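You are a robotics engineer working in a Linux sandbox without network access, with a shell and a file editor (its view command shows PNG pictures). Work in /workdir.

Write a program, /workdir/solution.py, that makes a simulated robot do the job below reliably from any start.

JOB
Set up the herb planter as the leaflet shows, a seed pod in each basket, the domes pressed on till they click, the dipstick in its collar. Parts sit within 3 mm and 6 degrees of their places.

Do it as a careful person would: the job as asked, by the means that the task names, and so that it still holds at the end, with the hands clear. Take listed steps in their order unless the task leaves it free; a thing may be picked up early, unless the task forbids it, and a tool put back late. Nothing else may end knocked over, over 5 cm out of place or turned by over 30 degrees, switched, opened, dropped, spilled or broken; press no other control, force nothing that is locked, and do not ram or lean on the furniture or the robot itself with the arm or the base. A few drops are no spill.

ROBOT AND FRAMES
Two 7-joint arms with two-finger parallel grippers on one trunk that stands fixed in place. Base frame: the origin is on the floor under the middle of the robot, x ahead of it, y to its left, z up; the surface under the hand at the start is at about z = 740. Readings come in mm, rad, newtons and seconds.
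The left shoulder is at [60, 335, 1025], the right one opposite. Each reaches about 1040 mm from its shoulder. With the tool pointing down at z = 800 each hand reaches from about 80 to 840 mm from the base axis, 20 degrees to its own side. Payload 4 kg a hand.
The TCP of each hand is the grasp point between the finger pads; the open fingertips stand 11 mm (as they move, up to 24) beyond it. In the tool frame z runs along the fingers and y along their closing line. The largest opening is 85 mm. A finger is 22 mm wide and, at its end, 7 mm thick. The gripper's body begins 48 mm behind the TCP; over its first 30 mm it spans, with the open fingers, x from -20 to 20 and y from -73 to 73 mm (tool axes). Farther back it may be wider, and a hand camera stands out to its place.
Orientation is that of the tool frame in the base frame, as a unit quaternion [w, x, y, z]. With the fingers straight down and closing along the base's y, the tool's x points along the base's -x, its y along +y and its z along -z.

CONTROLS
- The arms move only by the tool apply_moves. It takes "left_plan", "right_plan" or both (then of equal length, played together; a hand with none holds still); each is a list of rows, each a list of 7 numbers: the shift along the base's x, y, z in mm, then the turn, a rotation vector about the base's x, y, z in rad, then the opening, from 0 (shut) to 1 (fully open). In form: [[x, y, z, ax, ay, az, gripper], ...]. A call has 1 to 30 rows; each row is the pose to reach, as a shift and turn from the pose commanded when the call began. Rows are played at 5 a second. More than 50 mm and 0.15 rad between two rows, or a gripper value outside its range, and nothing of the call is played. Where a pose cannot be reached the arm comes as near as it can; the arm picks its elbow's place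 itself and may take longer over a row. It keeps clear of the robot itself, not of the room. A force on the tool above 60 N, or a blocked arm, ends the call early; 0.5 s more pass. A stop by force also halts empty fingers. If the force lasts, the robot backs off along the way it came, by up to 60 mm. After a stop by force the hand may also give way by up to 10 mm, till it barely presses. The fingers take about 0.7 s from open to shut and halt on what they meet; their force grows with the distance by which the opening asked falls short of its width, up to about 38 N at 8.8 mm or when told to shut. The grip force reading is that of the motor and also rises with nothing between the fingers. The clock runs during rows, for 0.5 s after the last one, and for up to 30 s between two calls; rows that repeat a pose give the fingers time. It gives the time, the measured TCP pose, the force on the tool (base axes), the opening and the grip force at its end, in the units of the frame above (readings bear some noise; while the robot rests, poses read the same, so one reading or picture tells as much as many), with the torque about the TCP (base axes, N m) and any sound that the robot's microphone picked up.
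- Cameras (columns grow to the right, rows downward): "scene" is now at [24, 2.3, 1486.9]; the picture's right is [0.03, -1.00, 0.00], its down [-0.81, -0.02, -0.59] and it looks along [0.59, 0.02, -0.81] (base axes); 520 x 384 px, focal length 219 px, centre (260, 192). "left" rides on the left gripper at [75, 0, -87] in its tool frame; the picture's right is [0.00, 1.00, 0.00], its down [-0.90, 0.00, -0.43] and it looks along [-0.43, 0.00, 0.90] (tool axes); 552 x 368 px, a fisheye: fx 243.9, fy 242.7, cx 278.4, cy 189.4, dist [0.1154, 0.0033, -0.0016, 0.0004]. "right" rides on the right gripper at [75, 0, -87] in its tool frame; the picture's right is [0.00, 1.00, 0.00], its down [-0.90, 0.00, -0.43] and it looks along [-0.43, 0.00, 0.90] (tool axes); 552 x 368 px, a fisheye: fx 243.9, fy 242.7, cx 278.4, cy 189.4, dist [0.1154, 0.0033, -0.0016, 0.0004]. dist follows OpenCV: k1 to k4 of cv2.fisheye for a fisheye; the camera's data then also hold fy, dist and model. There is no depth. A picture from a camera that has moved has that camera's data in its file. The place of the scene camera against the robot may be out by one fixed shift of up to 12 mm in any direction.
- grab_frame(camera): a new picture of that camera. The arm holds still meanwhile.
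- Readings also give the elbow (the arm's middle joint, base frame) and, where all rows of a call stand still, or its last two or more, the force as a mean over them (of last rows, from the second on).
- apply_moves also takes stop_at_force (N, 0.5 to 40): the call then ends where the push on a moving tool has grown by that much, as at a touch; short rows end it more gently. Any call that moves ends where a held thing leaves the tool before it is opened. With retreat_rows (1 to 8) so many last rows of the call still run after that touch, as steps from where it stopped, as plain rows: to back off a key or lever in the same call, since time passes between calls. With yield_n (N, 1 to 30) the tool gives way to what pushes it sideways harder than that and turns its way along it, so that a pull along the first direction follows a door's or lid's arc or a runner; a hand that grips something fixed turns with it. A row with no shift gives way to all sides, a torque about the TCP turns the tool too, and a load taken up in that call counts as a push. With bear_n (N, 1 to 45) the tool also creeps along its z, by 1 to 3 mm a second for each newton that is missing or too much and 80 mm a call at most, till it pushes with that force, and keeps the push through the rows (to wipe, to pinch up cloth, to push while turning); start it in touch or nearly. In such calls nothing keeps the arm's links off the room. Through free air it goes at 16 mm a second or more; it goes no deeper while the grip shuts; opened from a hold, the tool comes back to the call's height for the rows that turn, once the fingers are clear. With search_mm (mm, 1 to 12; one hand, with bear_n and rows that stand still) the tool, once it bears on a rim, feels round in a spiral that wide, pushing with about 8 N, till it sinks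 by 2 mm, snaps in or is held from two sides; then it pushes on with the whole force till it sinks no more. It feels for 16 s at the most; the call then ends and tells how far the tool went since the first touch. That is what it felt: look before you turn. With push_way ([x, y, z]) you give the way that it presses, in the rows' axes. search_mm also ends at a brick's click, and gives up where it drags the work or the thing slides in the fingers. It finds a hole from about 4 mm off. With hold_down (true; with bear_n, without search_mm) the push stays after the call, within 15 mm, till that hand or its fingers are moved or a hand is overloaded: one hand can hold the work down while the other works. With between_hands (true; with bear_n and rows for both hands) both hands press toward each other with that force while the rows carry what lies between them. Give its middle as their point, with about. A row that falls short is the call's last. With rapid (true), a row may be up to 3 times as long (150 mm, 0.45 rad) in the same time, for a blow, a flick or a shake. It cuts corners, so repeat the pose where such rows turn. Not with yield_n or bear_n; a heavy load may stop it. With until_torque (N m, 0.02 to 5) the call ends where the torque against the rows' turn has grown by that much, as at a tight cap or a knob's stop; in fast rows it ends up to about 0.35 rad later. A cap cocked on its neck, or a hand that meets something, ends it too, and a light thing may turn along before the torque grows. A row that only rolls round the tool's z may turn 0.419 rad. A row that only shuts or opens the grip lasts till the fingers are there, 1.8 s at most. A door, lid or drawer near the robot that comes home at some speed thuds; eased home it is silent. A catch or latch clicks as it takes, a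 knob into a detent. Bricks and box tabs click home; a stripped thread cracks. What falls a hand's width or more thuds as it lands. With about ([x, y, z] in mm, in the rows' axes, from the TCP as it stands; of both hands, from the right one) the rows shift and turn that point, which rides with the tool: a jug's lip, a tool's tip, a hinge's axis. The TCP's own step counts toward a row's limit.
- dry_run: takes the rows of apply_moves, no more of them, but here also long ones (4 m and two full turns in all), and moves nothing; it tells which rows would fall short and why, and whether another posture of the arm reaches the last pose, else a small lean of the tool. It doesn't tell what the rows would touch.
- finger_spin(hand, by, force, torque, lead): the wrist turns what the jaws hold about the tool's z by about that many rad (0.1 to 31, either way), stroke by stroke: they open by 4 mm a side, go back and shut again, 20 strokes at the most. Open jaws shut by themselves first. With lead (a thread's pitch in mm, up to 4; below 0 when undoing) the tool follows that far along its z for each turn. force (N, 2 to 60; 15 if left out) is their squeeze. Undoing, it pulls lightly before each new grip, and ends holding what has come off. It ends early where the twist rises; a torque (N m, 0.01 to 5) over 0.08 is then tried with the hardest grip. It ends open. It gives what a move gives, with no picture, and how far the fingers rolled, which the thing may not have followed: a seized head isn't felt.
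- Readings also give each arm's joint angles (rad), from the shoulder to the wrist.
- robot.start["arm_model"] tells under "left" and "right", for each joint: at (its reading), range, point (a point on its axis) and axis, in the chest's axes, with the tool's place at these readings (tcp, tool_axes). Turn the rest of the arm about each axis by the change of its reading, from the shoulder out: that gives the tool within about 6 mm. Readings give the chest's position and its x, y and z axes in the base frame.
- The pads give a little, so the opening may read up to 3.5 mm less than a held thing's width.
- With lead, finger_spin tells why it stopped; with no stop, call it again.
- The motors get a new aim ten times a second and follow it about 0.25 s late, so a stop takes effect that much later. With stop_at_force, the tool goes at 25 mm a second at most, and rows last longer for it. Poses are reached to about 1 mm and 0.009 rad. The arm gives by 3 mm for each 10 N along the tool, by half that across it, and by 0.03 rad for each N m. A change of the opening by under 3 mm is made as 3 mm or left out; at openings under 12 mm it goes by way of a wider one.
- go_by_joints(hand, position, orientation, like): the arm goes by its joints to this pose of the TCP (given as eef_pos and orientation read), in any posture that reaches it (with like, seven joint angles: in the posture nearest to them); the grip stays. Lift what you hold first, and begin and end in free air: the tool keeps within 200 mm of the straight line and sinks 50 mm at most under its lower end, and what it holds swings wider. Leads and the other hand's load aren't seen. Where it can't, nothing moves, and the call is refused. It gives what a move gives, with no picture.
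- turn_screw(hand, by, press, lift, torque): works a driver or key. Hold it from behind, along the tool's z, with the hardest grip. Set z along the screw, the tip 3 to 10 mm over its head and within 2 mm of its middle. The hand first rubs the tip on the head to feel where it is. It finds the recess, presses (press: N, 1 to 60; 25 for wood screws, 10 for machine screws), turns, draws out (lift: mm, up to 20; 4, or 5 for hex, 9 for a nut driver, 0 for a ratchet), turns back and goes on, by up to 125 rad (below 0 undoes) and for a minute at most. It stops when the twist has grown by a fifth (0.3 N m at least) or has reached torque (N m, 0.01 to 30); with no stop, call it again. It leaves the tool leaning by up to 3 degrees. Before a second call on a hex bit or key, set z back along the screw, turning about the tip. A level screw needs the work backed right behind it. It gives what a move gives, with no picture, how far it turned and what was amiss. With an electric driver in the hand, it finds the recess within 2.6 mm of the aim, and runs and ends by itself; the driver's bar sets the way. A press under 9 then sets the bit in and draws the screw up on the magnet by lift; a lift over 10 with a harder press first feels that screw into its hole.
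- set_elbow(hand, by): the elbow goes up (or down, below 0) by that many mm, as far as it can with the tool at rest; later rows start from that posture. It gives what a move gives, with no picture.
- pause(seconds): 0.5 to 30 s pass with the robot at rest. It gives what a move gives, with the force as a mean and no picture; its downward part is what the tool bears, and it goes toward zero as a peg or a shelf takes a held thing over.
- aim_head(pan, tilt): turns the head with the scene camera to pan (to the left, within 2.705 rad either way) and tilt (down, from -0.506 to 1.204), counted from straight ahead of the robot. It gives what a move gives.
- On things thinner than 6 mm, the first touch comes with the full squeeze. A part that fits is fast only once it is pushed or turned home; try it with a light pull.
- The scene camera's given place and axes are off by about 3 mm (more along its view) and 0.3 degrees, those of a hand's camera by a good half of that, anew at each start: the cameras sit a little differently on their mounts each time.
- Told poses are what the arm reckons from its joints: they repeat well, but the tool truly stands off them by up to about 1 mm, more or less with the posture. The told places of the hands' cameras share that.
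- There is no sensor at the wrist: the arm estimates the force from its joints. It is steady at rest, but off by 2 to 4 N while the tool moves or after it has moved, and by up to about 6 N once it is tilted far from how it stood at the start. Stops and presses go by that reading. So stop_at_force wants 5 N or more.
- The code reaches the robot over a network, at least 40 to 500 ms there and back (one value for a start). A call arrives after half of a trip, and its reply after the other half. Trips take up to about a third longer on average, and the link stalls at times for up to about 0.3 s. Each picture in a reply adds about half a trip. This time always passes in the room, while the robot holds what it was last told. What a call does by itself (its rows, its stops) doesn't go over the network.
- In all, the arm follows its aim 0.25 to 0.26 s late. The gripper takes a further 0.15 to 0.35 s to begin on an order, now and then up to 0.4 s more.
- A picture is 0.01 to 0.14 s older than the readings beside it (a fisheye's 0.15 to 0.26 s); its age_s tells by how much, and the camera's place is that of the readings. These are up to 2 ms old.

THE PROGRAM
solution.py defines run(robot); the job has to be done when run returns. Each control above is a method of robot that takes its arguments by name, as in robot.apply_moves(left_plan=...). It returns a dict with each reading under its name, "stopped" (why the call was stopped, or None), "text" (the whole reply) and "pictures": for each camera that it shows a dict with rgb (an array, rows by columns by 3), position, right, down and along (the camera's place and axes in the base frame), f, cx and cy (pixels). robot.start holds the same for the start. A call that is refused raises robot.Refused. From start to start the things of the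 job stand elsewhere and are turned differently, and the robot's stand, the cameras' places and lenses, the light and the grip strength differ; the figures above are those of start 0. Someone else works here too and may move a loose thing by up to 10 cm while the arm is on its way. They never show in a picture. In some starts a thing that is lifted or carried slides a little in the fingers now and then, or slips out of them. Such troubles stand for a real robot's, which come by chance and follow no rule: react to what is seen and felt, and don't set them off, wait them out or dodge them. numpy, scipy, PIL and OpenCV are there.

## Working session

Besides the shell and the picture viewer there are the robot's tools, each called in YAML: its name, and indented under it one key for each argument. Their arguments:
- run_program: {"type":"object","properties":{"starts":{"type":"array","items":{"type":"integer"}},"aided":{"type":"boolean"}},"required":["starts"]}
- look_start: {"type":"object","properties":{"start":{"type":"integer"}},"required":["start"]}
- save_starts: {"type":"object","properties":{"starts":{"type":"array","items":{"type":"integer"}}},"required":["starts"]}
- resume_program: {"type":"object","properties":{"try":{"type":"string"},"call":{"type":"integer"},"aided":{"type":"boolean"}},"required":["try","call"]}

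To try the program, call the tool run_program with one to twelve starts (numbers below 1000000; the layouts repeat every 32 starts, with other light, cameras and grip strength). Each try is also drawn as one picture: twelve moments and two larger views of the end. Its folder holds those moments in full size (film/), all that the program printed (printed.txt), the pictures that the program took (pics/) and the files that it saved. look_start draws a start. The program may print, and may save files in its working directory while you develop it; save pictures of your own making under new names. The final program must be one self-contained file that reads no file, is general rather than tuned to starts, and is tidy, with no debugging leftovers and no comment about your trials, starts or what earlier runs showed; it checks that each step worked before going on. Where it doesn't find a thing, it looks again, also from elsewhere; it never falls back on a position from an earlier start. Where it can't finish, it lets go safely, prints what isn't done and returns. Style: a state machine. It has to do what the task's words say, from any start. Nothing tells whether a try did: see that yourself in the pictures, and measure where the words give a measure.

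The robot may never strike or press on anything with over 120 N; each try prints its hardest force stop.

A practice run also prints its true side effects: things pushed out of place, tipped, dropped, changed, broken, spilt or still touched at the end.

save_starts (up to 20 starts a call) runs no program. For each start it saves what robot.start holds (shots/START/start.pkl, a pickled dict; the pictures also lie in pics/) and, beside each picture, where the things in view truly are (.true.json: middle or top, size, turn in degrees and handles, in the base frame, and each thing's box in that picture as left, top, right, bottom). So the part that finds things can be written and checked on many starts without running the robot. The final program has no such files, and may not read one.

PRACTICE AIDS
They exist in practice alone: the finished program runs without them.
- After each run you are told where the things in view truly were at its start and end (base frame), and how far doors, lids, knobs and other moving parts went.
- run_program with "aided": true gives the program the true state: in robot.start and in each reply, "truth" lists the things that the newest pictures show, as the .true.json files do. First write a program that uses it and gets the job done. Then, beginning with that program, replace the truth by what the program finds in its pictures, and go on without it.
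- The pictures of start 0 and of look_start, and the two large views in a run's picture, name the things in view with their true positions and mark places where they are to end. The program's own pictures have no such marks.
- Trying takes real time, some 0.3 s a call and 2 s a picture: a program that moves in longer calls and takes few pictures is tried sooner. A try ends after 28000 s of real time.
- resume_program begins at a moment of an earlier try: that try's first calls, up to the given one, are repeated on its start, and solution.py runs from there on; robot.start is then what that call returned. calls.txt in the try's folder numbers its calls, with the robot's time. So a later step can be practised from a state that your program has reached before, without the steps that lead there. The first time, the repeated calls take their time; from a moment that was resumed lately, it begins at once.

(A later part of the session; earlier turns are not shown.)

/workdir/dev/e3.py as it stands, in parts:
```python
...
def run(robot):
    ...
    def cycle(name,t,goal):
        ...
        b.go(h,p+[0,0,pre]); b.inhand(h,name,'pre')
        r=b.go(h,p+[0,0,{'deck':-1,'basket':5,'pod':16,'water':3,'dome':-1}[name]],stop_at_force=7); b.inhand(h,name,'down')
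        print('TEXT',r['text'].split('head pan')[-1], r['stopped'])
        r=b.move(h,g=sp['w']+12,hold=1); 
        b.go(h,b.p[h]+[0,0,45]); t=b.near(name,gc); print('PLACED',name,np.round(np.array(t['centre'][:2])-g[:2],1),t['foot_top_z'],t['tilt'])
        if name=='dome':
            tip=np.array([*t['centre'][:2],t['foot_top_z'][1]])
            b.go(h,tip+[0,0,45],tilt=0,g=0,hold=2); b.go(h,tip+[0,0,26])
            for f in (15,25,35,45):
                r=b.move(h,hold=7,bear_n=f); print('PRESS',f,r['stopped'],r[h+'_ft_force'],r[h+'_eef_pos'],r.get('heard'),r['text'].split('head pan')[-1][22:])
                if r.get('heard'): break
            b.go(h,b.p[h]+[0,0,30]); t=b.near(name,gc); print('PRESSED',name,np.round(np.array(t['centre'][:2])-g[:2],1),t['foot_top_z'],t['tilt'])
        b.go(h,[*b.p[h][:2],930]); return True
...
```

run_program:
  starts: [1,2,3,4,5,6]
  aided: true

```text
start 1: the program ran to its end; ended at 337 s after 208 calls; force stops 0; side effects: none; picture: runs/006_start1/film.png
truly, at the start (base frame, mm): planter tank middle [604.0, -57.0, 775.0], turned -93.0 degrees; planter deck middle [747.0, -64.0, 758.0], turned -91.0 degrees; net basket middle [480.0, 104.0, 767.0], turned 95.0 degrees; peat seed pod middle [880.0, 268.0, 772.0], turned -153.0 degrees; net basket middle [495.0, 219.0, 767.0], turned 43.0 degrees; peat seed pod middle [515.0, -81.0, 772.0], turned -169.0 degrees; net basket middle [637.0, -553.0, 767.0], turned -82.0 degrees; peat seed pod middle [550.0, -441.0, 772.0], turned 175.0 degrees; net basket middle [430.0, -88.0, 767.0], turned 128.0 degrees; peat seed pod middle [596.0, -389.0, 772.0], turned 145.0 degrees; water dipstick middle [714.0, -430.0, 790.0], turned -99.0 degrees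; seedling dome middle [643.0, 160.0, 758.0], turned -118.0 degrees; seedling dome middle [724.0, 168.0, 758.0], turned -94.0 degrees; seedling dome middle [811.0, -365.0, 758.0], turned 171.0 degrees; seedling dome middle [416.0, -460.0, 758.0], turned 144.0 degrees
truly, at the end (base frame, mm): planter tank middle [604.0, -57.0, 775.0], turned -93.0 degrees; planter deck middle [605.0, -57.0, 819.0], turned -93.0 degrees; net basket middle [611.0, 57.0, 800.0], turned 106.0 degrees; peat seed pod middle [608.0, -7.0, 809.0], turned 148.0 degrees; net basket middle [608.0, -7.0, 800.0], turned 37.0 degrees; peat seed pod middle [611.0, 56.0, 809.0], turned -83.0 degrees; net basket middle [602.0, -107.0, 800.0], turned -46.0 degrees; peat seed pod middle [603.0, -106.0, 809.0], turned -152.0 degrees; net basket middle [598.0, -170.0, 800.0], turned 94.0 degrees; peat seed pod middle [597.0, -170.0, 809.0], turned 144.0 degrees; water dipstick middle [604.0, -57.0, 807.0], turned -71.0 degrees; seedling dome middle [611.0, 57.0, 837.0], turned -21.0 degrees; seedling dome middle [608.0, -7.0, 837.0], turned -110.0 degrees; seedling dome middle [598.0, -170.0, 837.0], turned -169.0 degrees; seedling dome middle [602.0, -107.0, 837.0], turned 159.0 degrees; dipstick holder middle [714.0, -430.0, 765.0], turned -99.0 degrees
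e [-0.4 -0.1] [819.0, 856.0] 0
  extra {'left_mean force': [-1.66, 1.07, -0.4], 'right_mean force': [-0.23, -1.07, 0.25]}
move right [ 602. -107.  901.] -> [600.9, -107.2, 900.6] F [-0.3, -1.0, 0.0] w 0.0 35.1 t 325.4 None []
move right [ 602. -107.  882.] -> [600.8, -107.0, 882.0] F [0.3, -1.5, 1.2] w 0.0 34.5 t 326.3 None []
  extra {'left_mean force': [-0.7, 0.96, -0.14], 'right_mean force': [-1.82, -2.32, 12.35]}
move right [ 602. -107.  882.] -> [601.9, -106.3, 879.7] F [-2.2, -2.7, 15.1] w 0.0 38.7 t 328.5 None []
PRESS 15 None [-2.2, -2.7, 15.1] [601.9, -106.3, 879.7] None ]
  extra {'left_mean force': [-0.7, 0.97, -0.12], 'right_mean force': [-5.17, -3.39, 23.13], 'heard': 'snap'}
move right [ 601.9 -106.3  879.7] -> [601.9, -106.6, 878.6] F [-5.6, -3.6, 24.3] w 0.0 38.8 t 330.6 None []
PRESS 25 None [-5.6, -3.6, 24.3] [601.9, -106.6, 878.6] snap ]
heard: snap
  rebase [ -1.2  -0.2 -16.9] , tilt: [-0.002, 0.901]
move right [ 601.9 -106.6  908.6] -> [600.7, -106.8, 891.7] F [0.4, -0.5, -1.4] w 0.0 34.1 t 331.4 None []
move right [ 601.9 -106.6  908.6] -> [602.0, -106.9, 909.4] F [0.2, -1.1, -0.1] w 0.0 34.5 t 332.2 None []
PRESSED dome [-0.4 -0.1] [818.0, 855.0] 0
move right [ 601.9 -106.6  930. ] -> [601.4, -107.5, 930.6] F [-0.7, -0.8, 0.0] w 0.0 35.3 t 332.9 None []
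  extra {'left_mean force': [-1.11, 0.33, -1.85], 'right_mean force': [-0.57, -0.68, -0.02]}
move left [ 480.  480. 1000.] -> [479.9, 480.0, 1000.4] F [-1.1, 0.4, -1.9] w 0.0 39.3 t 333.7 None []
move right [ 480. -480. 1000.] -> [480.4, -480.2, 1000.5] F [-1.1, -0.7, 1.0] w 0.0 34.3 t 336.8 None []
END planter tank [604.0, -57.0, 775.0] [740.0, 810.0] 0
END planter deck [605.0, -57.0, 819.0] [801.0, 837.0] 0
END net basket [611.0, 57.0, 800.0] [773.0, 828.0] 0
END peat seed pod [608.0, -7.0, 809.0] [777.0, 841.0] 0
END net basket [608.0, -7.0, 800.0] [773.0, 828.0] 0
END peat seed pod [611.0, 56.0, 809.0] [777.0, 841.0] 0
END net basket [602.0, -107.0, 800.0] [773.0, 828.0] 0
END peat seed pod [603.0, -106.0, 809.0] [777.0, 841.0] 0
END net basket [598.0, -170.0, 800.0] [773.0, 828.0] 0
END peat seed pod [597.0, -170.0, 809.0] [777.0, 841.0] 0
END water dipstick [604.0, -57.0, 807.0] [762.0, 853.0] 0
END seedling dome [611.0, 57.0, 837.0] [818.0, 855.0] 0
END seedling dome [608.0, -7.0, 837.0] [818.0, 855.0] 0
END seedling dome [598.0, -170.0, 837.0] [818.0, 855.0] 0
END seedling dome [602.0, -107.0, 837.0] [818.0, 855.0] 0
END dipstick holder [714.0, -430.0, 765.0] [740.0, 790.0] 0

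start 2: the program ran to its end; ended at 399 s after 197 calls; force stops 0; side effects: none; picture: runs/006_start2/film.png
truly, at the start (base frame, mm): planter tank middle [595.0, 100.0, 775.0], turned -90.0 degrees; planter deck middle [728.0, 75.0, 758.0], turned 91.0 degrees; net basket middle [734.0, 293.0, 767.0], turned 98.0 degrees; peat seed pod middle [497.0, 99.0, 772.0], turned 0.0 degrees; net basket middle [519.0, 381.0, 767.0], turned -99.0 degrees; peat seed pod middle [550.0, 309.0, 772.0], turned 179.0 degrees; net basket middle [434.0, -2.0, 767.0], turned 146.0 degrees; peat seed pod middle [704.0, -329.0, 772.0], turned -105.0 degrees; net basket middle [471.0, -161.0, 767.0], turned 42.0 degrees; peat seed pod middle [821.0, -142.0, 772.0], turned -44.0 degrees; water dipstick middle [724.0, -152.0, 790.0], turned -74.0 degrees; seedling dome middle [616.0, 442.0, 758.0], turned 44.0 degrees; seedling dome middle [724.0, 525.0, 758.0], turned -56.0 degrees; seedling dome middle [443.0, -262.0, 758.0], turned 136.0 degrees; seedling dome middle [629.0, -207.0, 758.0], turned -95.0 degrees; dipstick holder middle [724.0, -152.0, 765.0], turned -74.0 degrees
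truly, at the end (base frame, mm): planter tank middle [595.0, 100.0, 775.0], turned -90.0 degrees; planter deck middle [595.0, 101.0, 819.0], turned 90.0 degrees; net basket middle [595.0, 214.0, 800.0], turned 91.0 degrees; peat seed pod middle [594.0, -11.0, 809.0], turned -4.0 degrees; net basket middle [595.0, 151.0, 800.0], turned -119.0 degrees; peat seed pod middle [595.0, 213.0, 809.0], turned -96.0 degrees; net basket middle [595.0, -12.0, 800.0], turned 146.0 degrees; peat seed pod middle [594.0, 151.0, 809.0], turned -66.0 degrees; net basket middle [595.0, 51.0, 800.0], turned 40.0 degrees; peat seed pod middle [595.0, 51.0, 809.0], turned -11.0 degrees; water dipstick middle [595.0, 101.0, 807.0], turned -53.0 degrees; seedling dome middle [595.0, 214.0, 837.0], turned 20.0 degrees; seedling dome middle [595.0, 151.0, 837.0], turned -101.0 degrees; seedling dome middle [595.0, 51.0, 837.0], turned 137.0 degrees; seedling dome middle [595.0, -12.0, 837.0], turned -73.0 degrees
t 379.3 None []
move left [593.5 157.1 903.1] -> [592.5, 156.9, 902.3] F [-0.2, -0.5, 0.9] w 55.5 0.1 t 380.7 None []
PLACED dome [0. 0.] [819.0, 856.0] 0
  extra {'left_mean force': [-1.68, 0.74, 1.52], 'right_mean force': [-1.67, -0.28, -0.27]}
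move left [595. 151. 901.] -> [595.0, 150.7, 900.3] F [-2.4, 0.4, 1.6] w 0.0 36.0 t 382.9 None []
move left [595. 151. 882.] -> [595.1, 150.8, 881.6] F [-1.6, 1.2, 0.7] w 0.0 35.0 t 384.0 None []
  extra {'left_mean force': [-2.8, 2.43, 13.2], 'right_mean force': [-1.59, -0.89, -2.52]}
move left [595. 151. 882.] -> [595.0, 150.3, 881.1] F [-2.9, 2.4, 15.0] w 0.0 35.3 t 386.6 None []
PRESS 15 None [-2.9, 2.4, 15.0] [595.0, 150.3, 881.1] None 
  extra {'left_mean force': [-5.35, 2.83, 23.44], 'right_mean force': [-1.6, -0.89, -2.54], 'heard': 'snap'}
move left [595.  150.3 881.1] -> [595.1, 150.2, 880.0] F [-5.8, 2.9, 25.3] w 0.0 34.7 t 389.2 None []
PRESS 25 None [-5.8, 2.9, 25.3] [595.1, 150.2, 880.0] snap eard: snap
  rebase [ -1.1   0.6 -15.1] , tilt: [0.0, 0.899]
move left [595.1 150.2 910. ] -> [594.0, 150.8, 894.9] F [-0.7, 1.0, 0.2] w 0.0 36.2 t 390.3 None []
move left [595.1 150.2 910. ] -> [595.3, 150.1, 910.6] F [-0.5, 2.6, 0.7] w 0.0 36.0 t 391.5 None []
PRESSED dome [0. 0.] [818.0, 855.0] 0
move left [595.1 150.2 930. ] -> [595.9, 149.9, 931.1] F [-1.7, 2.0, 0.6] w 0.0 36.0 t 392.7 None []
move left [ 480.  480. 1000.] -> [481.2, 479.3, 1000.2] F [-1.1, 1.0, 0.6] w 0.0 35.9 t 396.0 None []
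  extra {'left_mean force': [-1.18, 1.06, 0.6], 'right_mean force': [-2.65, 2.03, -0.95]}
move right [ 480. -480. 1000.] -> [480.2, -480.2, 999.3] F [-2.1, 2.0, -0.1] w 0.0 36.6 t 397.9 None []
END planter tank [595.0, 100.0, 775.0] [740.0, 810.0] 0
END planter deck [595.0, 101.0, 819.0] [801.0, 837.0] 0
END net basket [595.0, 214.0, 800.0] [773.0, 828.0] 0
END peat seed pod [594.0, -11.0, 809.0] [777.0, 841.0] 0
END net basket [595.0, 151.0, 800.0] [773.0, 828.0] 0
END peat seed pod [595.0, 213.0, 809.0] [777.0, 841.0] 0
END net basket [595.0, -12.0, 800.0] [773.0, 828.0] 0
END peat seed pod [594.0, 151.0, 809.0] [777.0, 841.0] 0
END net basket [595.0, 51.0, 800.0] [773.0, 828.0] 0
END peat seed pod [595.0, 51.0, 809.0] [777.0, 841.0] 0
END water dipstick [595.0, 101.0, 807.0] [762.0, 853.0] 0
END seedling dome [595.0, 214.0, 837.0] [818.0, 855.0] 0
END seedling dome [595.0, 151.0, 837.0] [818.0, 855.0] 0
END seedling dome [595.0, 51.0, 837.0] [818.0, 855.0] 0
END seedling dome [595.0, -12.0, 837.0] [818.0, 855.0] 0

start 3: the program ran to its end; ended at 392 s after 217 calls; force stops 0; side effects: none; picture: runs/006_start3/film.png
truly, at the start (base frame, mm): planter tank middle [595.0, 0.0, 775.0], turned -90.0 degrees; planter deck middle [750.0, 22.0, 758.0], turned 101.0 degrees; net basket middle [465.0, -11.0, 767.0], turned 102.0 degrees; peat seed pod middle [718.0, 369.0, 772.0], turned -28.0 degrees; net basket middle [474.0, 168.0, 767.0], turned -172.0 degrees; peat seed pod middle [427.0, 54.0, 772.0], turned -40.0 degrees; net basket middle [410.0, -306.0, 767.0], turned 120.0 degrees; peat seed pod middle [835.0, -211.0, 772.0], turned -115.0 degrees; net basket middle [827.0, -408.0, 767.0], turned -5.0 degrees; peat seed pod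 middle [514.0, -209.0, 772.0], turned -167.0 degrees; water dipstick middle [586.0, -275.0, 790.0], turned -115.0 degrees; seedling dome middle [783.0, 375.0, 758.0], turned -99.0 degrees; seedling dome middle [729.0, 238.0, 758.0], turned -179.0 degrees; seedling dome middle [743.0, -183.0, 758.0], turned -137.0 degrees; seedling dome middle [721.0, -292.0, 758.0], turned -129.0 degrees; dipstick holder middle [586.0, -275.0, 765.0], turned -115.0 degrees
truly, at the end (base frame, mm): planter tank middle [596.0, 0.0, 775.0], turned -90.0 degrees; planter deck middle [597.0, -1.0, 819.0], turned 90.0 degrees; net basket middle [597.0, -115.0, 800.0], turned 82.0 degrees; peat seed pod middle [597.0, 51.0, 809.0], turned -56.0 degrees; net basket middle [598.0, 112.0, 800.0], turned -168.0 degrees; peat seed pod middle [597.0, 112.0, 809.0], turned -33.0 degrees; net basket middle [596.0, -52.0, 800.0], turned 98.0 degrees; peat seed pod middle [596.0, -53.0, 809.0], turned -92.0 degrees; net basket middle [597.0, 50.0, 800.0], turned 33.0 degrees; peat seed pod middle [597.0, -115.0, 809.0], turned -166.0 degrees; water dipstick middle [597.0, -2.0, 807.0], turned -96.0 degrees; seedling dome middle [597.0, 50.0, 837.0], turned -139.0 degrees; seedling dome middle [598.0, 112.0, 837.0], turned 158.0 degrees; seedling dome middle [597.0, -115.0, 837.0], turned -123.0 degrees; seedling dome middle [596.0, -52.0, 837.0], turned -104.0 degrees; dipstick holder middle [585.0, -274.0, 765.0], turned -115.0 degrees
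 -2.3] w 0.0 24.5 t 374.9 None []
move left [597.  50. 882.] -> [597.0, 49.9, 881.5] F [1.5, -0.1, -1.2] w 0.0 24.5 t 375.9 None []
  extra {'left_mean force': [-1.99, 0.41, 12.74], 'right_mean force': [1.5, -3.94, -0.8]}
move left [597.  50. 882.] -> [597.9, 49.3, 880.2] F [-2.5, 0.5, 14.8] w 0.0 27.7 t 378.3 None []
PRESS 15 None [-2.5, 0.5, 14.8] [597.9, 49.3, 880.2] None 
  extra {'left_mean force': [-3.49, 1.73, 23.25], 'right_mean force': [1.52, -3.93, -0.76]}
move left [597.9  49.3 880.2] -> [598.5, 48.8, 879.4] F [-3.4, 1.8, 24.3] w 0.0 27.8 t 380.6 None []
PRESS 25 None [-3.4, 1.8, 24.3] [598.5, 48.8, 879.4] None 
  extra {'left_mean force': [-5.88, 2.96, 33.51], 'right_mean force': [1.54, -3.94, -0.76], 'heard': 'snap'}
move left [598.5  48.8 879.4] -> [598.7, 48.3, 878.9] F [-5.9, 2.9, 34.6] w 0.0 27.8 t 383.0 None []
PRESS 35 None [-5.9, 2.9, 34.6] [598.7, 48.3, 878.9] snap 
heard: snap
  rebase [ -1.4   1.6 -25.2] , tilt: [0.002, 0.899]
move left [598.7  48.3 908.9] -> [597.3, 49.9, 883.7] F [1.2, -0.5, -0.7] w 0.0 24.3 t 384.0 None []
move left [598.7  48.3 908.9] -> [597.9, 48.5, 909.1] F [0.4, 0.7, -1.2] w 0.0 24.4 t 385.0 None []
PRESSED dome [0. 1.] [818.0, 855.0] 0
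move left [598.7  48.3 930. ] -> [598.7, 48.5, 930.1] F [-0.6, 1.4, -1.0] w 0.0 24.0 t 386.0 None []
move left [ 480.  480. 1000.] -> [479.7, 480.1, 999.6] F [0.9, -1.7, -1.6] w 0.0 24.1 t 389.7 None []
  extra {'left_mean force': [0.76, -1.66, -1.67], 'right_mean force': [1.04, -2.82, -2.18]}
move right [ 480. -480. 1000.] -> [479.4, -479.4, 999.9] F [1.6, -2.6, -2.6] w 0.0 30.1 t 391.4 None []
END planter tank [596.0, 0.0, 775.0] [740.0, 810.0] 0
END planter deck [597.0, -1.0, 819.0] [801.0, 837.0] 0
END net basket [597.0, -115.0, 800.0] [773.0, 828.0] 0
END peat seed pod [597.0, 51.0, 809.0] [777.0, 841.0] 0
END net basket [598.0, 112.0, 800.0] [773.0, 828.0] 0
END peat seed pod [597.0, 112.0, 809.0] [777.0, 841.0] 0
END net basket [596.0, -52.0, 800.0] [773.0, 828.0] 0
END peat seed pod [596.0, -53.0, 809.0] [777.0, 841.0] 0
END net basket [597.0, 50.0, 800.0] [773.0, 828.0] 0
END peat seed pod [597.0, -115.0, 809.0] [777.0, 841.0] 0
END water dipstick [597.0, -2.0, 807.0] [762.0, 853.0] 0
END seedling dome [597.0, 50.0, 837.0] [818.0, 855.0] 0
END seedling dome [598.0, 112.0, 837.0] [818.0, 855.0] 0
END seedling dome [597.0, -115.0, 837.0] [818.0, 855.0] 0
END seedling dome [596.0, -52.0, 837.0] [818.0, 855.0] 0
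END dipstick holder [585.0, -274.0, 765.0] [740.0, 790.0] 0

start 4: the program ran to its end; ended at 342 s after 206 calls; force stops 0; side effects: none; picture: runs/006_start4/film.png
truly, at the start (base frame, mm): planter tank middle [644.0, -63.0, 775.0], turned -91.0 degrees; planter deck middle [790.0, -12.0, 758.0], turned -88.0 degrees; net basket middle [501.0, 333.0, 767.0], turned 86.0 degrees; peat seed pod middle [616.0, 277.0, 772.0], turned 49.0 degrees; net basket middle [645.0, 176.0, 767.0], turned -176.0 degrees; peat seed pod middle [759.0, 208.0, 772.0], turned -178.0 degrees; net basket middle [522.0, 12.0, 767.0], turned 112.0 degrees; peat seed pod middle [811.0, -319.0, 772.0], turned 129.0 degrees; net basket middle [661.0, -308.0, 767.0], turned -104.0 degrees; peat seed pod middle [734.0, -252.0, 772.0], turned 123.0 degrees; water dipstick middle [661.0, -444.0, 790.0], turned -123.0 degrees; seedling dome middle [765.0, 266.0, 758.0], turned -160.0 degrees; seedling dome middle [695.0, 392.0, 758.0], turned -37.0 degrees; seedling dome middle [452.0, -207.0, 758.0], turned 117.0 degrees; seedling dome middle [535.0, -331.0, 758.0], turned -37.0 degrees; dipstick holder middle [661.0, -445.0, 765.0], turned -123.0 degrees
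truly, at the end (base frame, mm): planter tank middle [645.0, -63.0, 775.0], turned -91.0 degrees; planter deck middle [646.0, -63.0, 819.0], turned -91.0 degrees; net basket middle [645.0, -112.0, 800.0], turned 70.0 degrees; peat seed pod middle [646.0, -12.0, 809.0], turned 31.0 degrees; net basket middle [647.0, 50.0, 800.0], turned 173.0 degrees; peat seed pod middle [647.0, 49.0, 809.0], turned -175.0 degrees; net basket middle [647.0, -13.0, 800.0], turned 123.0 degrees; peat seed pod middle [646.0, -113.0, 809.0], turned 147.0 degrees; net basket middle [643.0, -176.0, 800.0], turned -89.0 degrees; peat seed pod middle [642.0, -175.0, 809.0], turned 126.0 degrees; water dipstick middle [645.0, -63.0, 807.0], turned -83.0 degrees; seedling dome middle [647.0, 50.0, 837.0], turned -179.0 degrees; seedling dome middle [645.0, -112.0, 837.0], turned -77.0 degrees; seedling dome middle [647.0, -13.0, 837.0], turned 107.0 degrees; seedling dome middle [643.0, -176.0, 837.0], turned -23.0 degrees; dipstick holder middle [660.0, -445.0, 765.0], turned -123.0 degrees
8], 'heard': 'snap'}
move left [ 642.3 -110.7  879.1] -> [642.5, -110.9, 878.2] F [-6.5, 3.6, 25.3] w 0.0 28.8 t 331.7 None []
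PRESS 25 None [-6.5, 3.6, 25.3] [642.5, -110.9, 878.2] snap eard: snap
  extra {'left hand out of reach, approached as far as the arm can': 'row 1 (row 1: joint 4 at its end (1 is at the shoulder); short by 20.0 mm and 0.052 rad)'}
move left [ 642.5 -110.9  908.2] -> [642.4, -110.9, 878.4] F [-1.8, -2.3, 12.6] w 0.0 29.2 t 332.8 None []
PRESSED dome [ 1.9 -1. ] [818.0, 855.0] 0
  rebase [ -3.8   1.9 -42. ] , tilt: [0.0, 0.899]
move left [ 642.5 -110.9  930. ] -> [638.7, -109.0, 888.0] F [-1.2, -0.4, 1.0] w 0.0 31.3 t 333.8 None []
  rebase [ -3.5   1.7 -41. ] , tilt: [0.0, 0.899]
  extra {'left hand out of reach, approached as far as the arm can': 'row 1 (row 1: joint 4 at its end (1 is at the shoulder); short by 43.0 mm and 0.052 rad)'}
move left [ 642.5 -110.9  930. ] -> [639.0, -109.2, 889.0] F [-1.1, -0.4, -0.1] w 0.0 31.4 t 334.5 None []
  rebase [ -4.7   1.9 -37.6] , tilt: [0.0, 0.899]
  extra {'left hand out of reach, approached as far as the arm can': 'row 1 (row 1: joint 4 at its end (1 is at the shoulder); short by 38.0 mm and 0.052 rad)'}
move left [ 642.5 -110.9  930. ] -> [637.8, -109.0, 892.4] F [0.8, -0.1, 0.8] w 0.0 31.5 t 335.3 None []
move left [ 480.  480. 1000.] -> [481.5, 479.6, 1000.0] F [-0.4, -0.1, 1.3] w 0.0 30.9 t 340.2 None []
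  extra {'left_mean force': [-0.39, -0.18, 1.24], 'right_mean force': [0.24, 0.24, -0.06]}
move right [ 480. -480. 1000.] -> [480.4, -480.3, 1000.0] F [0.3, 0.2, 0.0] w 0.0 28.5 t 341.7 None []
END planter tank [645.0, -63.0, 775.0] [740.0, 810.0] 0
END planter deck [646.0, -63.0, 819.0] [801.0, 837.0] 0
END net basket [645.0, -112.0, 800.0] [773.0, 828.0] 0
END peat seed pod [646.0, -12.0, 809.0] [777.0, 841.0] 0
END net basket [647.0, 50.0, 800.0] [773.0, 828.0] 0
END peat seed pod [647.0, 49.0, 809.0] [777.0, 841.0] 0
END net basket [647.0, -13.0, 800.0] [773.0, 828.0] 0
END peat seed pod [646.0, -113.0, 809.0] [777.0, 841.0] 0
END net basket [643.0, -176.0, 800.0] [773.0, 828.0] 0
END peat seed pod [642.0, -175.0, 809.0] [777.0, 841.0] 0
END water dipstick [645.0, -63.0, 807.0] [762.0, 853.0] 0
END seedling dome [647.0, 50.0, 837.0] [818.0, 855.0] 0
END seedling dome [645.0, -112.0, 837.0] [818.0, 855.0] 0
END seedling dome [647.0, -13.0, 837.0] [818.0, 855.0] 0
END seedling dome [643.0, -176.0, 837.0] [818.0, 855.0] 0
END dipstick holder [660.0, -445.0, 765.0] [740.0, 790.0] 0

start 5: the program ran to its end; ended at 370 s after 203 calls; force stops 0; side effects: none; picture: runs/006_start5/film.png
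truly, at the start (base frame, mm): planter tank middle [519.0, 101.0, 775.0], turned -109.0 degrees; planter deck middle [713.0, 50.0, 758.0], turned 75.0 degrees; net basket middle [768.0, 331.0, 767.0], turned -54.0 degrees; peat seed pod middle [569.0, 310.0, 772.0], turned 95.0 degrees; net basket middle [682.0, 309.0, 767.0], turned -79.0 degrees; peat seed pod middle [654.0, 513.0, 772.0], turned -65.0 degrees; net basket middle [450.0, -207.0, 767.0], turned -158.0 degrees; peat seed pod middle [519.0, -112.0, 772.0], turned -13.0 degrees; net basket middle [709.0, -225.0, 767.0], turned 120.0 degrees; peat seed pod middle [829.0, -236.0, 772.0], turned -113.0 degrees; water dipstick middle [644.0, -323.0, 790.0], turned -77.0 degrees; seedling dome middle [731.0, 449.0, 758.0], turned -166.0 degrees; seedling dome middle [462.0, 369.0, 758.0], turned 157.0 degrees; seedling dome middle [766.0, -315.0, 758.0], turned 8.0 degrees; seedling dome middle [624.0, -187.0, 758.0], turned -2.0 degrees; dipstick holder middle [644.0, -324.0, 765.0], turned -77.0 degrees
truly, at the end (base frame, mm): planter tank middle [519.0, 101.0, 775.0], turned -108.0 degrees; planter deck middle [519.0, 101.0, 819.0], turned 72.0 degrees; net basket middle [535.0, 149.0, 800.0], turned -73.0 degrees; peat seed pod middle [555.0, 209.0, 809.0], turned 177.0 degrees; net basket middle [554.0, 208.0, 800.0], turned -85.0 degrees; peat seed pod middle [535.0, 150.0, 809.0], turned -125.0 degrees; net basket middle [483.0, -8.0, 800.0], turned -149.0 degrees; peat seed pod middle [482.0, -7.0, 809.0], turned 24.0 degrees; net basket middle [504.0, 54.0, 800.0], turned 160.0 degrees; peat seed pod middle [505.0, 55.0, 809.0], turned -74.0 degrees; water dipstick middle [520.0, 101.0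, 807.0], turned -37.0 degrees; seedling dome middle [535.0, 149.0, 837.0], turned 131.0 degrees; seedling dome middle [554.0, 208.0, 837.0], turned 157.0 degrees; seedling dome middle [504.0, 54.0, 837.0], turned 43.0 degrees; seedling dome middle [483.0, -8.0, 837.0], turned 18.0 degrees; dipstick holder middle [644.0, -323.0, 765.0], turned -77.0 degrees
.1, 0.9, 0.1] w 55.1 0.1 t 354.4 None []
PLACED dome [0.5 0.4] [819.0, 856.0] 0
  extra {'left_mean force': [-1.98, 1.08, -1.82], 'right_mean force': [0.38, -1.92, 3.26]}
move left [535. 149. 901.] -> [534.6, 147.6, 901.4] F [-2.3, 1.1, -1.7] w 0.0 33.0 t 356.3 None []
move left [535. 149. 882.] -> [533.7, 147.7, 882.1] F [-1.0, -0.8, -0.3] w 0.0 32.5 t 357.2 None []
  extra {'left_mean force': [-2.91, 0.1, 13.05], 'right_mean force': [-0.62, -1.55, 2.62]}
move left [535. 149. 882.] -> [534.7, 147.4, 880.0] F [-3.1, 0.2, 14.9] w 0.0 30.9 t 359.5 None []
PRESS 15 None [-3.1, 0.2, 14.9] [534.7, 147.4, 880.0] None ]
  extra {'left_mean force': [-5.33, 1.58, 23.83], 'right_mean force': [-0.61, -1.5, 2.59], 'heard': 'snap'}
move left [534.7 147.4 880. ] -> [534.6, 147.3, 878.8] F [-5.8, 1.6, 25.9] w 0.0 30.7 t 361.9 None []
PRESS 25 None [-5.8, 1.6, 25.9] [534.6, 147.3, 878.8] snap ]
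heard: snap
move left [534.6 147.3 908.8] -> [534.0, 147.8, 894.5] F [-1.6, 3.0, -3.5] w 0.0 32.6 t 362.8 None []
PRESSED dome [0.5 0.4] [818.0, 855.0] 0
  rebase [ -0.9   0.5 -14.3] , tilt: [-0.002, 0.901]
move left [534.6 147.3 930. ] -> [533.7, 147.8, 915.7] F [-1.5, 3.1, -2.0] w 0.0 33.2 t 363.7 None []
move left [534.6 147.3 930. ] -> [534.9, 147.4, 929.7] F [-0.4, 1.3, -1.6] w 0.0 33.1 t 364.6 None []
move left [ 480.  480. 1000.] -> [480.6, 478.9, 999.8] F [-0.6, -0.3, -1.8] w 0.0 33.5 t 367.7 None []
  extra {'left_mean force': [-0.62, -0.28, -1.69], 'right_mean force': [-0.68, -0.25, 2.83]}
move right [ 480. -480. 1000.] -> [480.5, -480.0, 1001.6] F [-0.9, -0.9, 2.7] w 0.0 29.5 t 369.4 None []
END planter tank [519.0, 101.0, 775.0] [740.0, 810.0] 0
END planter deck [519.0, 101.0, 819.0] [801.0, 837.0] 0
END net basket [535.0, 149.0, 800.0] [773.0, 828.0] 0
END peat seed pod [555.0, 209.0, 809.0] [777.0, 841.0] 0
END net basket [554.0, 208.0, 800.0] [773.0, 828.0] 0
END peat seed pod [535.0, 150.0, 809.0] [777.0, 841.0] 0
END net basket [483.0, -8.0, 800.0] [773.0, 828.0] 0
END peat seed pod [482.0, -7.0, 809.0] [777.0, 841.0] 0
END net basket [504.0, 54.0, 800.0] [773.0, 828.0] 0
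END peat seed pod [505.0, 55.0, 809.0] [777.0, 841.0] 0
END water dipstick [520.0, 101.0, 807.0] [762.0, 853.0] 0
END seedling dome [535.0, 149.0, 837.0] [818.0, 855.0] 0
END seedling dome [554.0, 208.0, 837.0] [818.0, 855.0] 0
END seedling dome [504.0, 54.0, 837.0] [818.0, 855.0] 0
END seedling dome [483.0, -8.0, 837.0] [818.0, 855.0] 0
END dipstick holder [644.0, -323.0, 765.0] [740.0, 790.0] 0

start 6: the program ran to its end; ended at 389 s after 206 calls; force stops 0; side effects: none; picture: runs/006_start6/film.png
truly, at the start (base frame, mm): planter tank middle [600.0, -78.0, 775.0], turned -95.0 degrees; planter deck middle [735.0, -94.0, 758.0], turned -90.0 degrees; net basket middle [461.0, 100.0, 767.0], turned -147.0 degrees; peat seed pod middle [444.0, -43.0, 772.0], turned 130.0 degrees; net basket middle [700.0, 132.0, 767.0], turned 84.0 degrees; peat seed pod middle [421.0, 214.0, 772.0], turned 112.0 degrees; net basket middle [635.0, -294.0, 767.0], turned 117.0 degrees; peat seed pod middle [461.0, -504.0, 772.0], turned -21.0 degrees; net basket middle [436.0, -118.0, 767.0], turned 48.0 degrees; peat seed pod middle [564.0, -267.0, 772.0], turned 94.0 degrees; water dipstick middle [649.0, -453.0, 790.0], turned -118.0 degrees; seedling dome middle [585.0, 234.0, 758.0], turned 17.0 degrees; seedling dome middle [897.0, 217.0, 758.0], turned 161.0 degrees; seedling dome middle [555.0, -369.0, 758.0], turned -15.0 degrees; seedling dome middle [461.0, -266.0, 758.0], turned -4.0 degrees; dipstick holder middle [649.0, -453.0, 765.0], turned -118.0 degrees
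truly, at the end (base frame, mm): planter tank middle [600.0, -78.0, 775.0], turned -95.0 degrees; planter deck middle [601.0, -78.0, 819.0], turned -95.0 degrees; net basket middle [596.0, -128.0, 800.0], turned -152.0 degrees; peat seed pod middle [612.0, 35.0, 809.0], turned 116.0 degrees; net basket middle [611.0, 36.0, 800.0], turned 70.0 degrees; peat seed pod middle [605.0, -28.0, 809.0], turned 120.0 degrees; net basket middle [589.0, -191.0, 800.0], turned 87.0 degrees; peat seed pod middle [597.0, -129.0, 809.0], turned 16.0 degrees; net basket middle [605.0, -28.0, 800.0], turned 23.0 degrees; peat seed pod middle [590.0, -192.0, 809.0], turned -16.0 degrees; water dipstick middle [601.0, -78.0, 807.0], turned -77.0 degrees; seedling dome middle [611.0, 36.0, 837.0], turned 8.0 degrees; seedling dome middle [596.0, -128.0, 837.0], turned 92.0 degrees; seedling dome middle [605.0, -28.0, 837.0], turned 4.0 degrees; seedling dome middle [589.0, -191.0, 837.0], turned -26.0 degrees; dipstick holder middle [650.0, -453.0, 765.0], turned -118.0 degrees
 0.1 t 369.0 None []
PLACED dome [-0.6 -0.2] [819.0, 856.0] 0
  extra {'left_mean force': [0.93, 1.54, 0.34], 'right_mean force': [2.5, -2.06, -1.27]}
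move left [ 596. -128.  901.] -> [595.4, -127.6, 899.7] F [1.4, 1.4, 0.1] w 0.0 30.5 t 371.3 None []
move left [ 596. -128.  882.] -> [595.9, -128.3, 881.4] F [1.6, 0.0, -0.2] w 0.0 30.7 t 373.0 None []
  extra {'left_mean force': [0.02, 2.06, 12.14], 'right_mean force': [2.52, -2.1, -1.27]}
move left [ 596. -128.  882.] -> [596.7, -129.2, 879.9] F [-0.2, 2.5, 14.6] w 0.0 29.0 t 375.4 None []
PRESS 15 None [-0.2, 2.5, 14.6] [596.7, -129.2, 879.9] None 
  extra {'left_mean force': [-3.15, 4.75, 22.71], 'right_mean force': [2.51, -2.08, -1.3], 'heard': 'snap'}
move left [ 596.7 -129.2  879.9] -> [597.0, -129.2, 878.6] F [-3.7, 5.4, 24.8] w 0.0 28.7 t 377.8 None []
PRESS 25 None [-3.7, 5.4, 24.8] [597.0, -129.2, 878.6] snap eard: snap
  rebase [ -1.2   1.2 -22.3] , tilt: [0.0, 0.901]
move left [ 597.  -129.2  908.6] -> [595.8, -128.0, 886.3] F [2.1, 1.2, 0.0] w 0.0 30.9 t 379.1 None []
move left [ 597.  -129.2  908.6] -> [596.9, -129.8, 909.6] F [0.6, 1.9, 1.6] w 0.0 30.2 t 380.2 None []
PRESSED dome [-0.6 -0.2] [818.0, 855.0] 0
move left [ 597.  -129.2  930. ] -> [595.5, -128.5, 930.3] F [1.2, 0.8, 0.1] w 0.0 30.5 t 381.7 None []
move left [ 480.  480. 1000.] -> [480.6, 478.7, 1000.2] F [1.9, 1.0, -0.5] w 0.0 30.7 t 386.7 None []
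  extra {'left_mean force': [1.86, 1.08, -0.39], 'right_mean force': [1.89, -2.02, -0.47]}
move right [ 480. -480. 1000.] -> [480.3, -480.8, 1000.8] F [1.7, -2.1, -0.5] w 0.0 27.5 t 388.4 None []
END planter tank [600.0, -78.0, 775.0] [740.0, 810.0] 0
END planter deck [601.0, -78.0, 819.0] [801.0, 837.0] 0
END net basket [596.0, -128.0, 800.0] [773.0, 828.0] 0
END peat seed pod [612.0, 35.0, 809.0] [777.0, 841.0] 0
END net basket [611.0, 36.0, 800.0] [773.0, 828.0] 0
END peat seed pod [605.0, -28.0, 809.0] [777.0, 841.0] 0
END net basket [589.0, -191.0, 800.0] [773.0, 828.0] 0
END peat seed pod [597.0, -129.0, 809.0] [777.0, 841.0] 0
END net basket [605.0, -28.0, 800.0] [773.0, 828.0] 0
END peat seed pod [590.0, -192.0, 809.0] [777.0, 841.0] 0
END water dipstick [601.0, -78.0, 807.0] [762.0, 853.0] 0
END seedling dome [611.0, 36.0, 837.0] [818.0, 855.0] 0
END seedling dome [596.0, -128.0, 837.0] [818.0, 855.0] 0
END seedling dome [605.0, -28.0, 837.0] [818.0, 855.0] 0
END seedling dome [589.0, -191.0, 837.0] [818.0, 855.0] 0
END dipstick holder [650.0, -453.0, 765.0] [740.0, 790.0] 0
```

```bash
cd /workdir/runs; for s in 1 2 3 4 5 6; do echo == $s; grep -E "^(SHIFT|MOVED|DROP)" 006_start$s/printed.txt | cut -c1-200; python3 - <<E
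import re,numpy as np
prev=None
for l in open('006_start$s/printed.txt'):
    m=re.match(r'INHAND (\w+) (\w+) \[(.*?)\] tilt (\d+) yaw (\S+) w (\S+) t (\S+)',l)
    if not m: continue
    v=np.array([float(x) for x in m[3].split()]+[float(m[4]),float(m[5])])
    if m[2]!='grip' and (np.abs(v-prev)[:3].max()>1.9 or abs(v[3]-prev[3])>1 or abs((v[4]-prev[4]+180)%360-180)>2): print(m[1],m[2],prev,v,m[6],m[7])
    prev=v
E
grep -h "^PRESS.*snap" 006_start$s/printed.txt | awk '{printf $2" "}'; echo; done
```

```text
== 1
dome down [  6.6  -0.2 -10.8   0.  141. ] [  6.8  -0.3 -10.3   7.  144. ] 42.8 261.9
dome down [  6.8  -0.2 -12.1   0.   94. ] [  6.5   0.1 -11.3   3.   94. ] 45.2 320.0
25 35 25 25 
== 2
deck pre [  7.6   0.6 -25.9   0.   90. ] [  6.5   1.1 -29.1   1.   90. ] 26.1 35.3
dome down [  6.6  -0.2 -12.4   0.   74. ] [  6.7  -1.  -12.6   4.   73. ] 42.9 299.0
dome down [  6.7  -0.8 -13.1   0.  -36. ] [  7.2  -1.  -12.1   2.  -36. ] 42.9 376.8
25 35 25 25 
== 3
SHIFT net basket [481.0, 197.0, 767.0] -171.0 tcp [471. 175. 842.] t 67.9
MOVED basket [474. 168. 784.] {'name': 'net basket', 'centre': [481.0, 197.0, 767.0], 'size': [49.0, 47.0, 55.0], 'yaw': -171.0, 'tilt': 0, 'foot_top_z': [740.0, 795.0]}
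SHIFT net basket [487.0, 226.0, 767.0] -170.0 tcp [471. 175. 930.] t 69.1
MOVED basket [481. 197. 784.] {'name': 'net basket', 'centre': [487.0, 226.0, 767.0], 'size': [49.0, 47.0, 55.0], 'yaw': -170.0, 'tilt': 0, 'foot_top_z': [740.0, 795.0]}
basket lift [ 7.00e+00  1.00e-01 -2.84e+01  0.00e+00 -1.10e+02] [   6.3    0.9  -31.3    3.  -108. ] 46.4 89.5
pod carry [   7.3   -0.6  -31.9    0.  -155. ] [   7.6   -0.2  -32.1    2.  -154. ] 28.1 201.3
35 35 25 35 
== 4
25 35 15 25 
== 5
pod carry [  7.2   0.2 -32.8   0.  145. ] [  9.3   0.7 -33.3   2.  150. ] 28.1 164.6
dome lift [  6.6   1.1 -11.4   0.  -33. ] [  8.5   0.2 -12.3   1.  -37. ] 42.1 313.1
25 25 25 25 
== 6
basket lift [  7.5   0.6 -28.6   0.  -77. ] [  7.2   0.5 -29.3   1.  -74. ] 46.8 120.8
pod carry [  7.4  -1.1 -31.2   0.  -41. ] [  7.   -1.1 -31.    3.  -43. ] 28.1 213.5
dome carry [  6.4  -1.  -12.    1.  -72. ] [  4.5  -1.2 -13.2   1.  -72. ] 41.7 292.4
dome down [  4.4  -1.2 -13.4   1.  -72. ] [  5.2  -1.9 -12.6   7.  -72. ] 42.9 296.1
25 35 25 25 
```

```bash
cd /workdir && cat > dev/quiet.py <<'E'
import builtins
_LOG=open('log.txt','w')
def print(*a): builtins.print(*a,file=_LOG,flush=True)
E
sed -i "s/for f in (15,25,35,45):/for f in (38,45):/" dev/e3.py
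cat dev/quiet.py dev/lib0.py dev/e3.py > solution.py; cat > dev/tr.py <<'E'
import re,numpy as np,sys
np.set_printoptions(suppress=True)
for d in sys.argv[1:]:
    prev=None; print('==',d)
    for l in open(d+'/log.txt'):
        if re.match('SHIFT|MOVED|DROP|NONE',l): print(l[:220].strip())
        m=re.match(r'INHAND (\w+) (\w+) \[(.*?)\] tilt (\d+) yaw (\S+) w (\S+) t (\S+)',l)
        if not m: continue
        v=np.array([float(x) for x in m[3].split()]+[float(m[4]),float(m[5])])
        if m[2] not in('grip','down') and (np.abs(v-prev)[:3].max()>1.9 or abs(v[3]-prev[3])>1 or abs((v[4]-prev[4]+180)%360-180)>2): print(m[1],m[2],prev,v,m[6],m[7])
        prev=v
    print([l.split()[1] for l in open(d+'/log.txt') if re.match('PRESS .*snap',l)])
E
```

```text
(no output)
```

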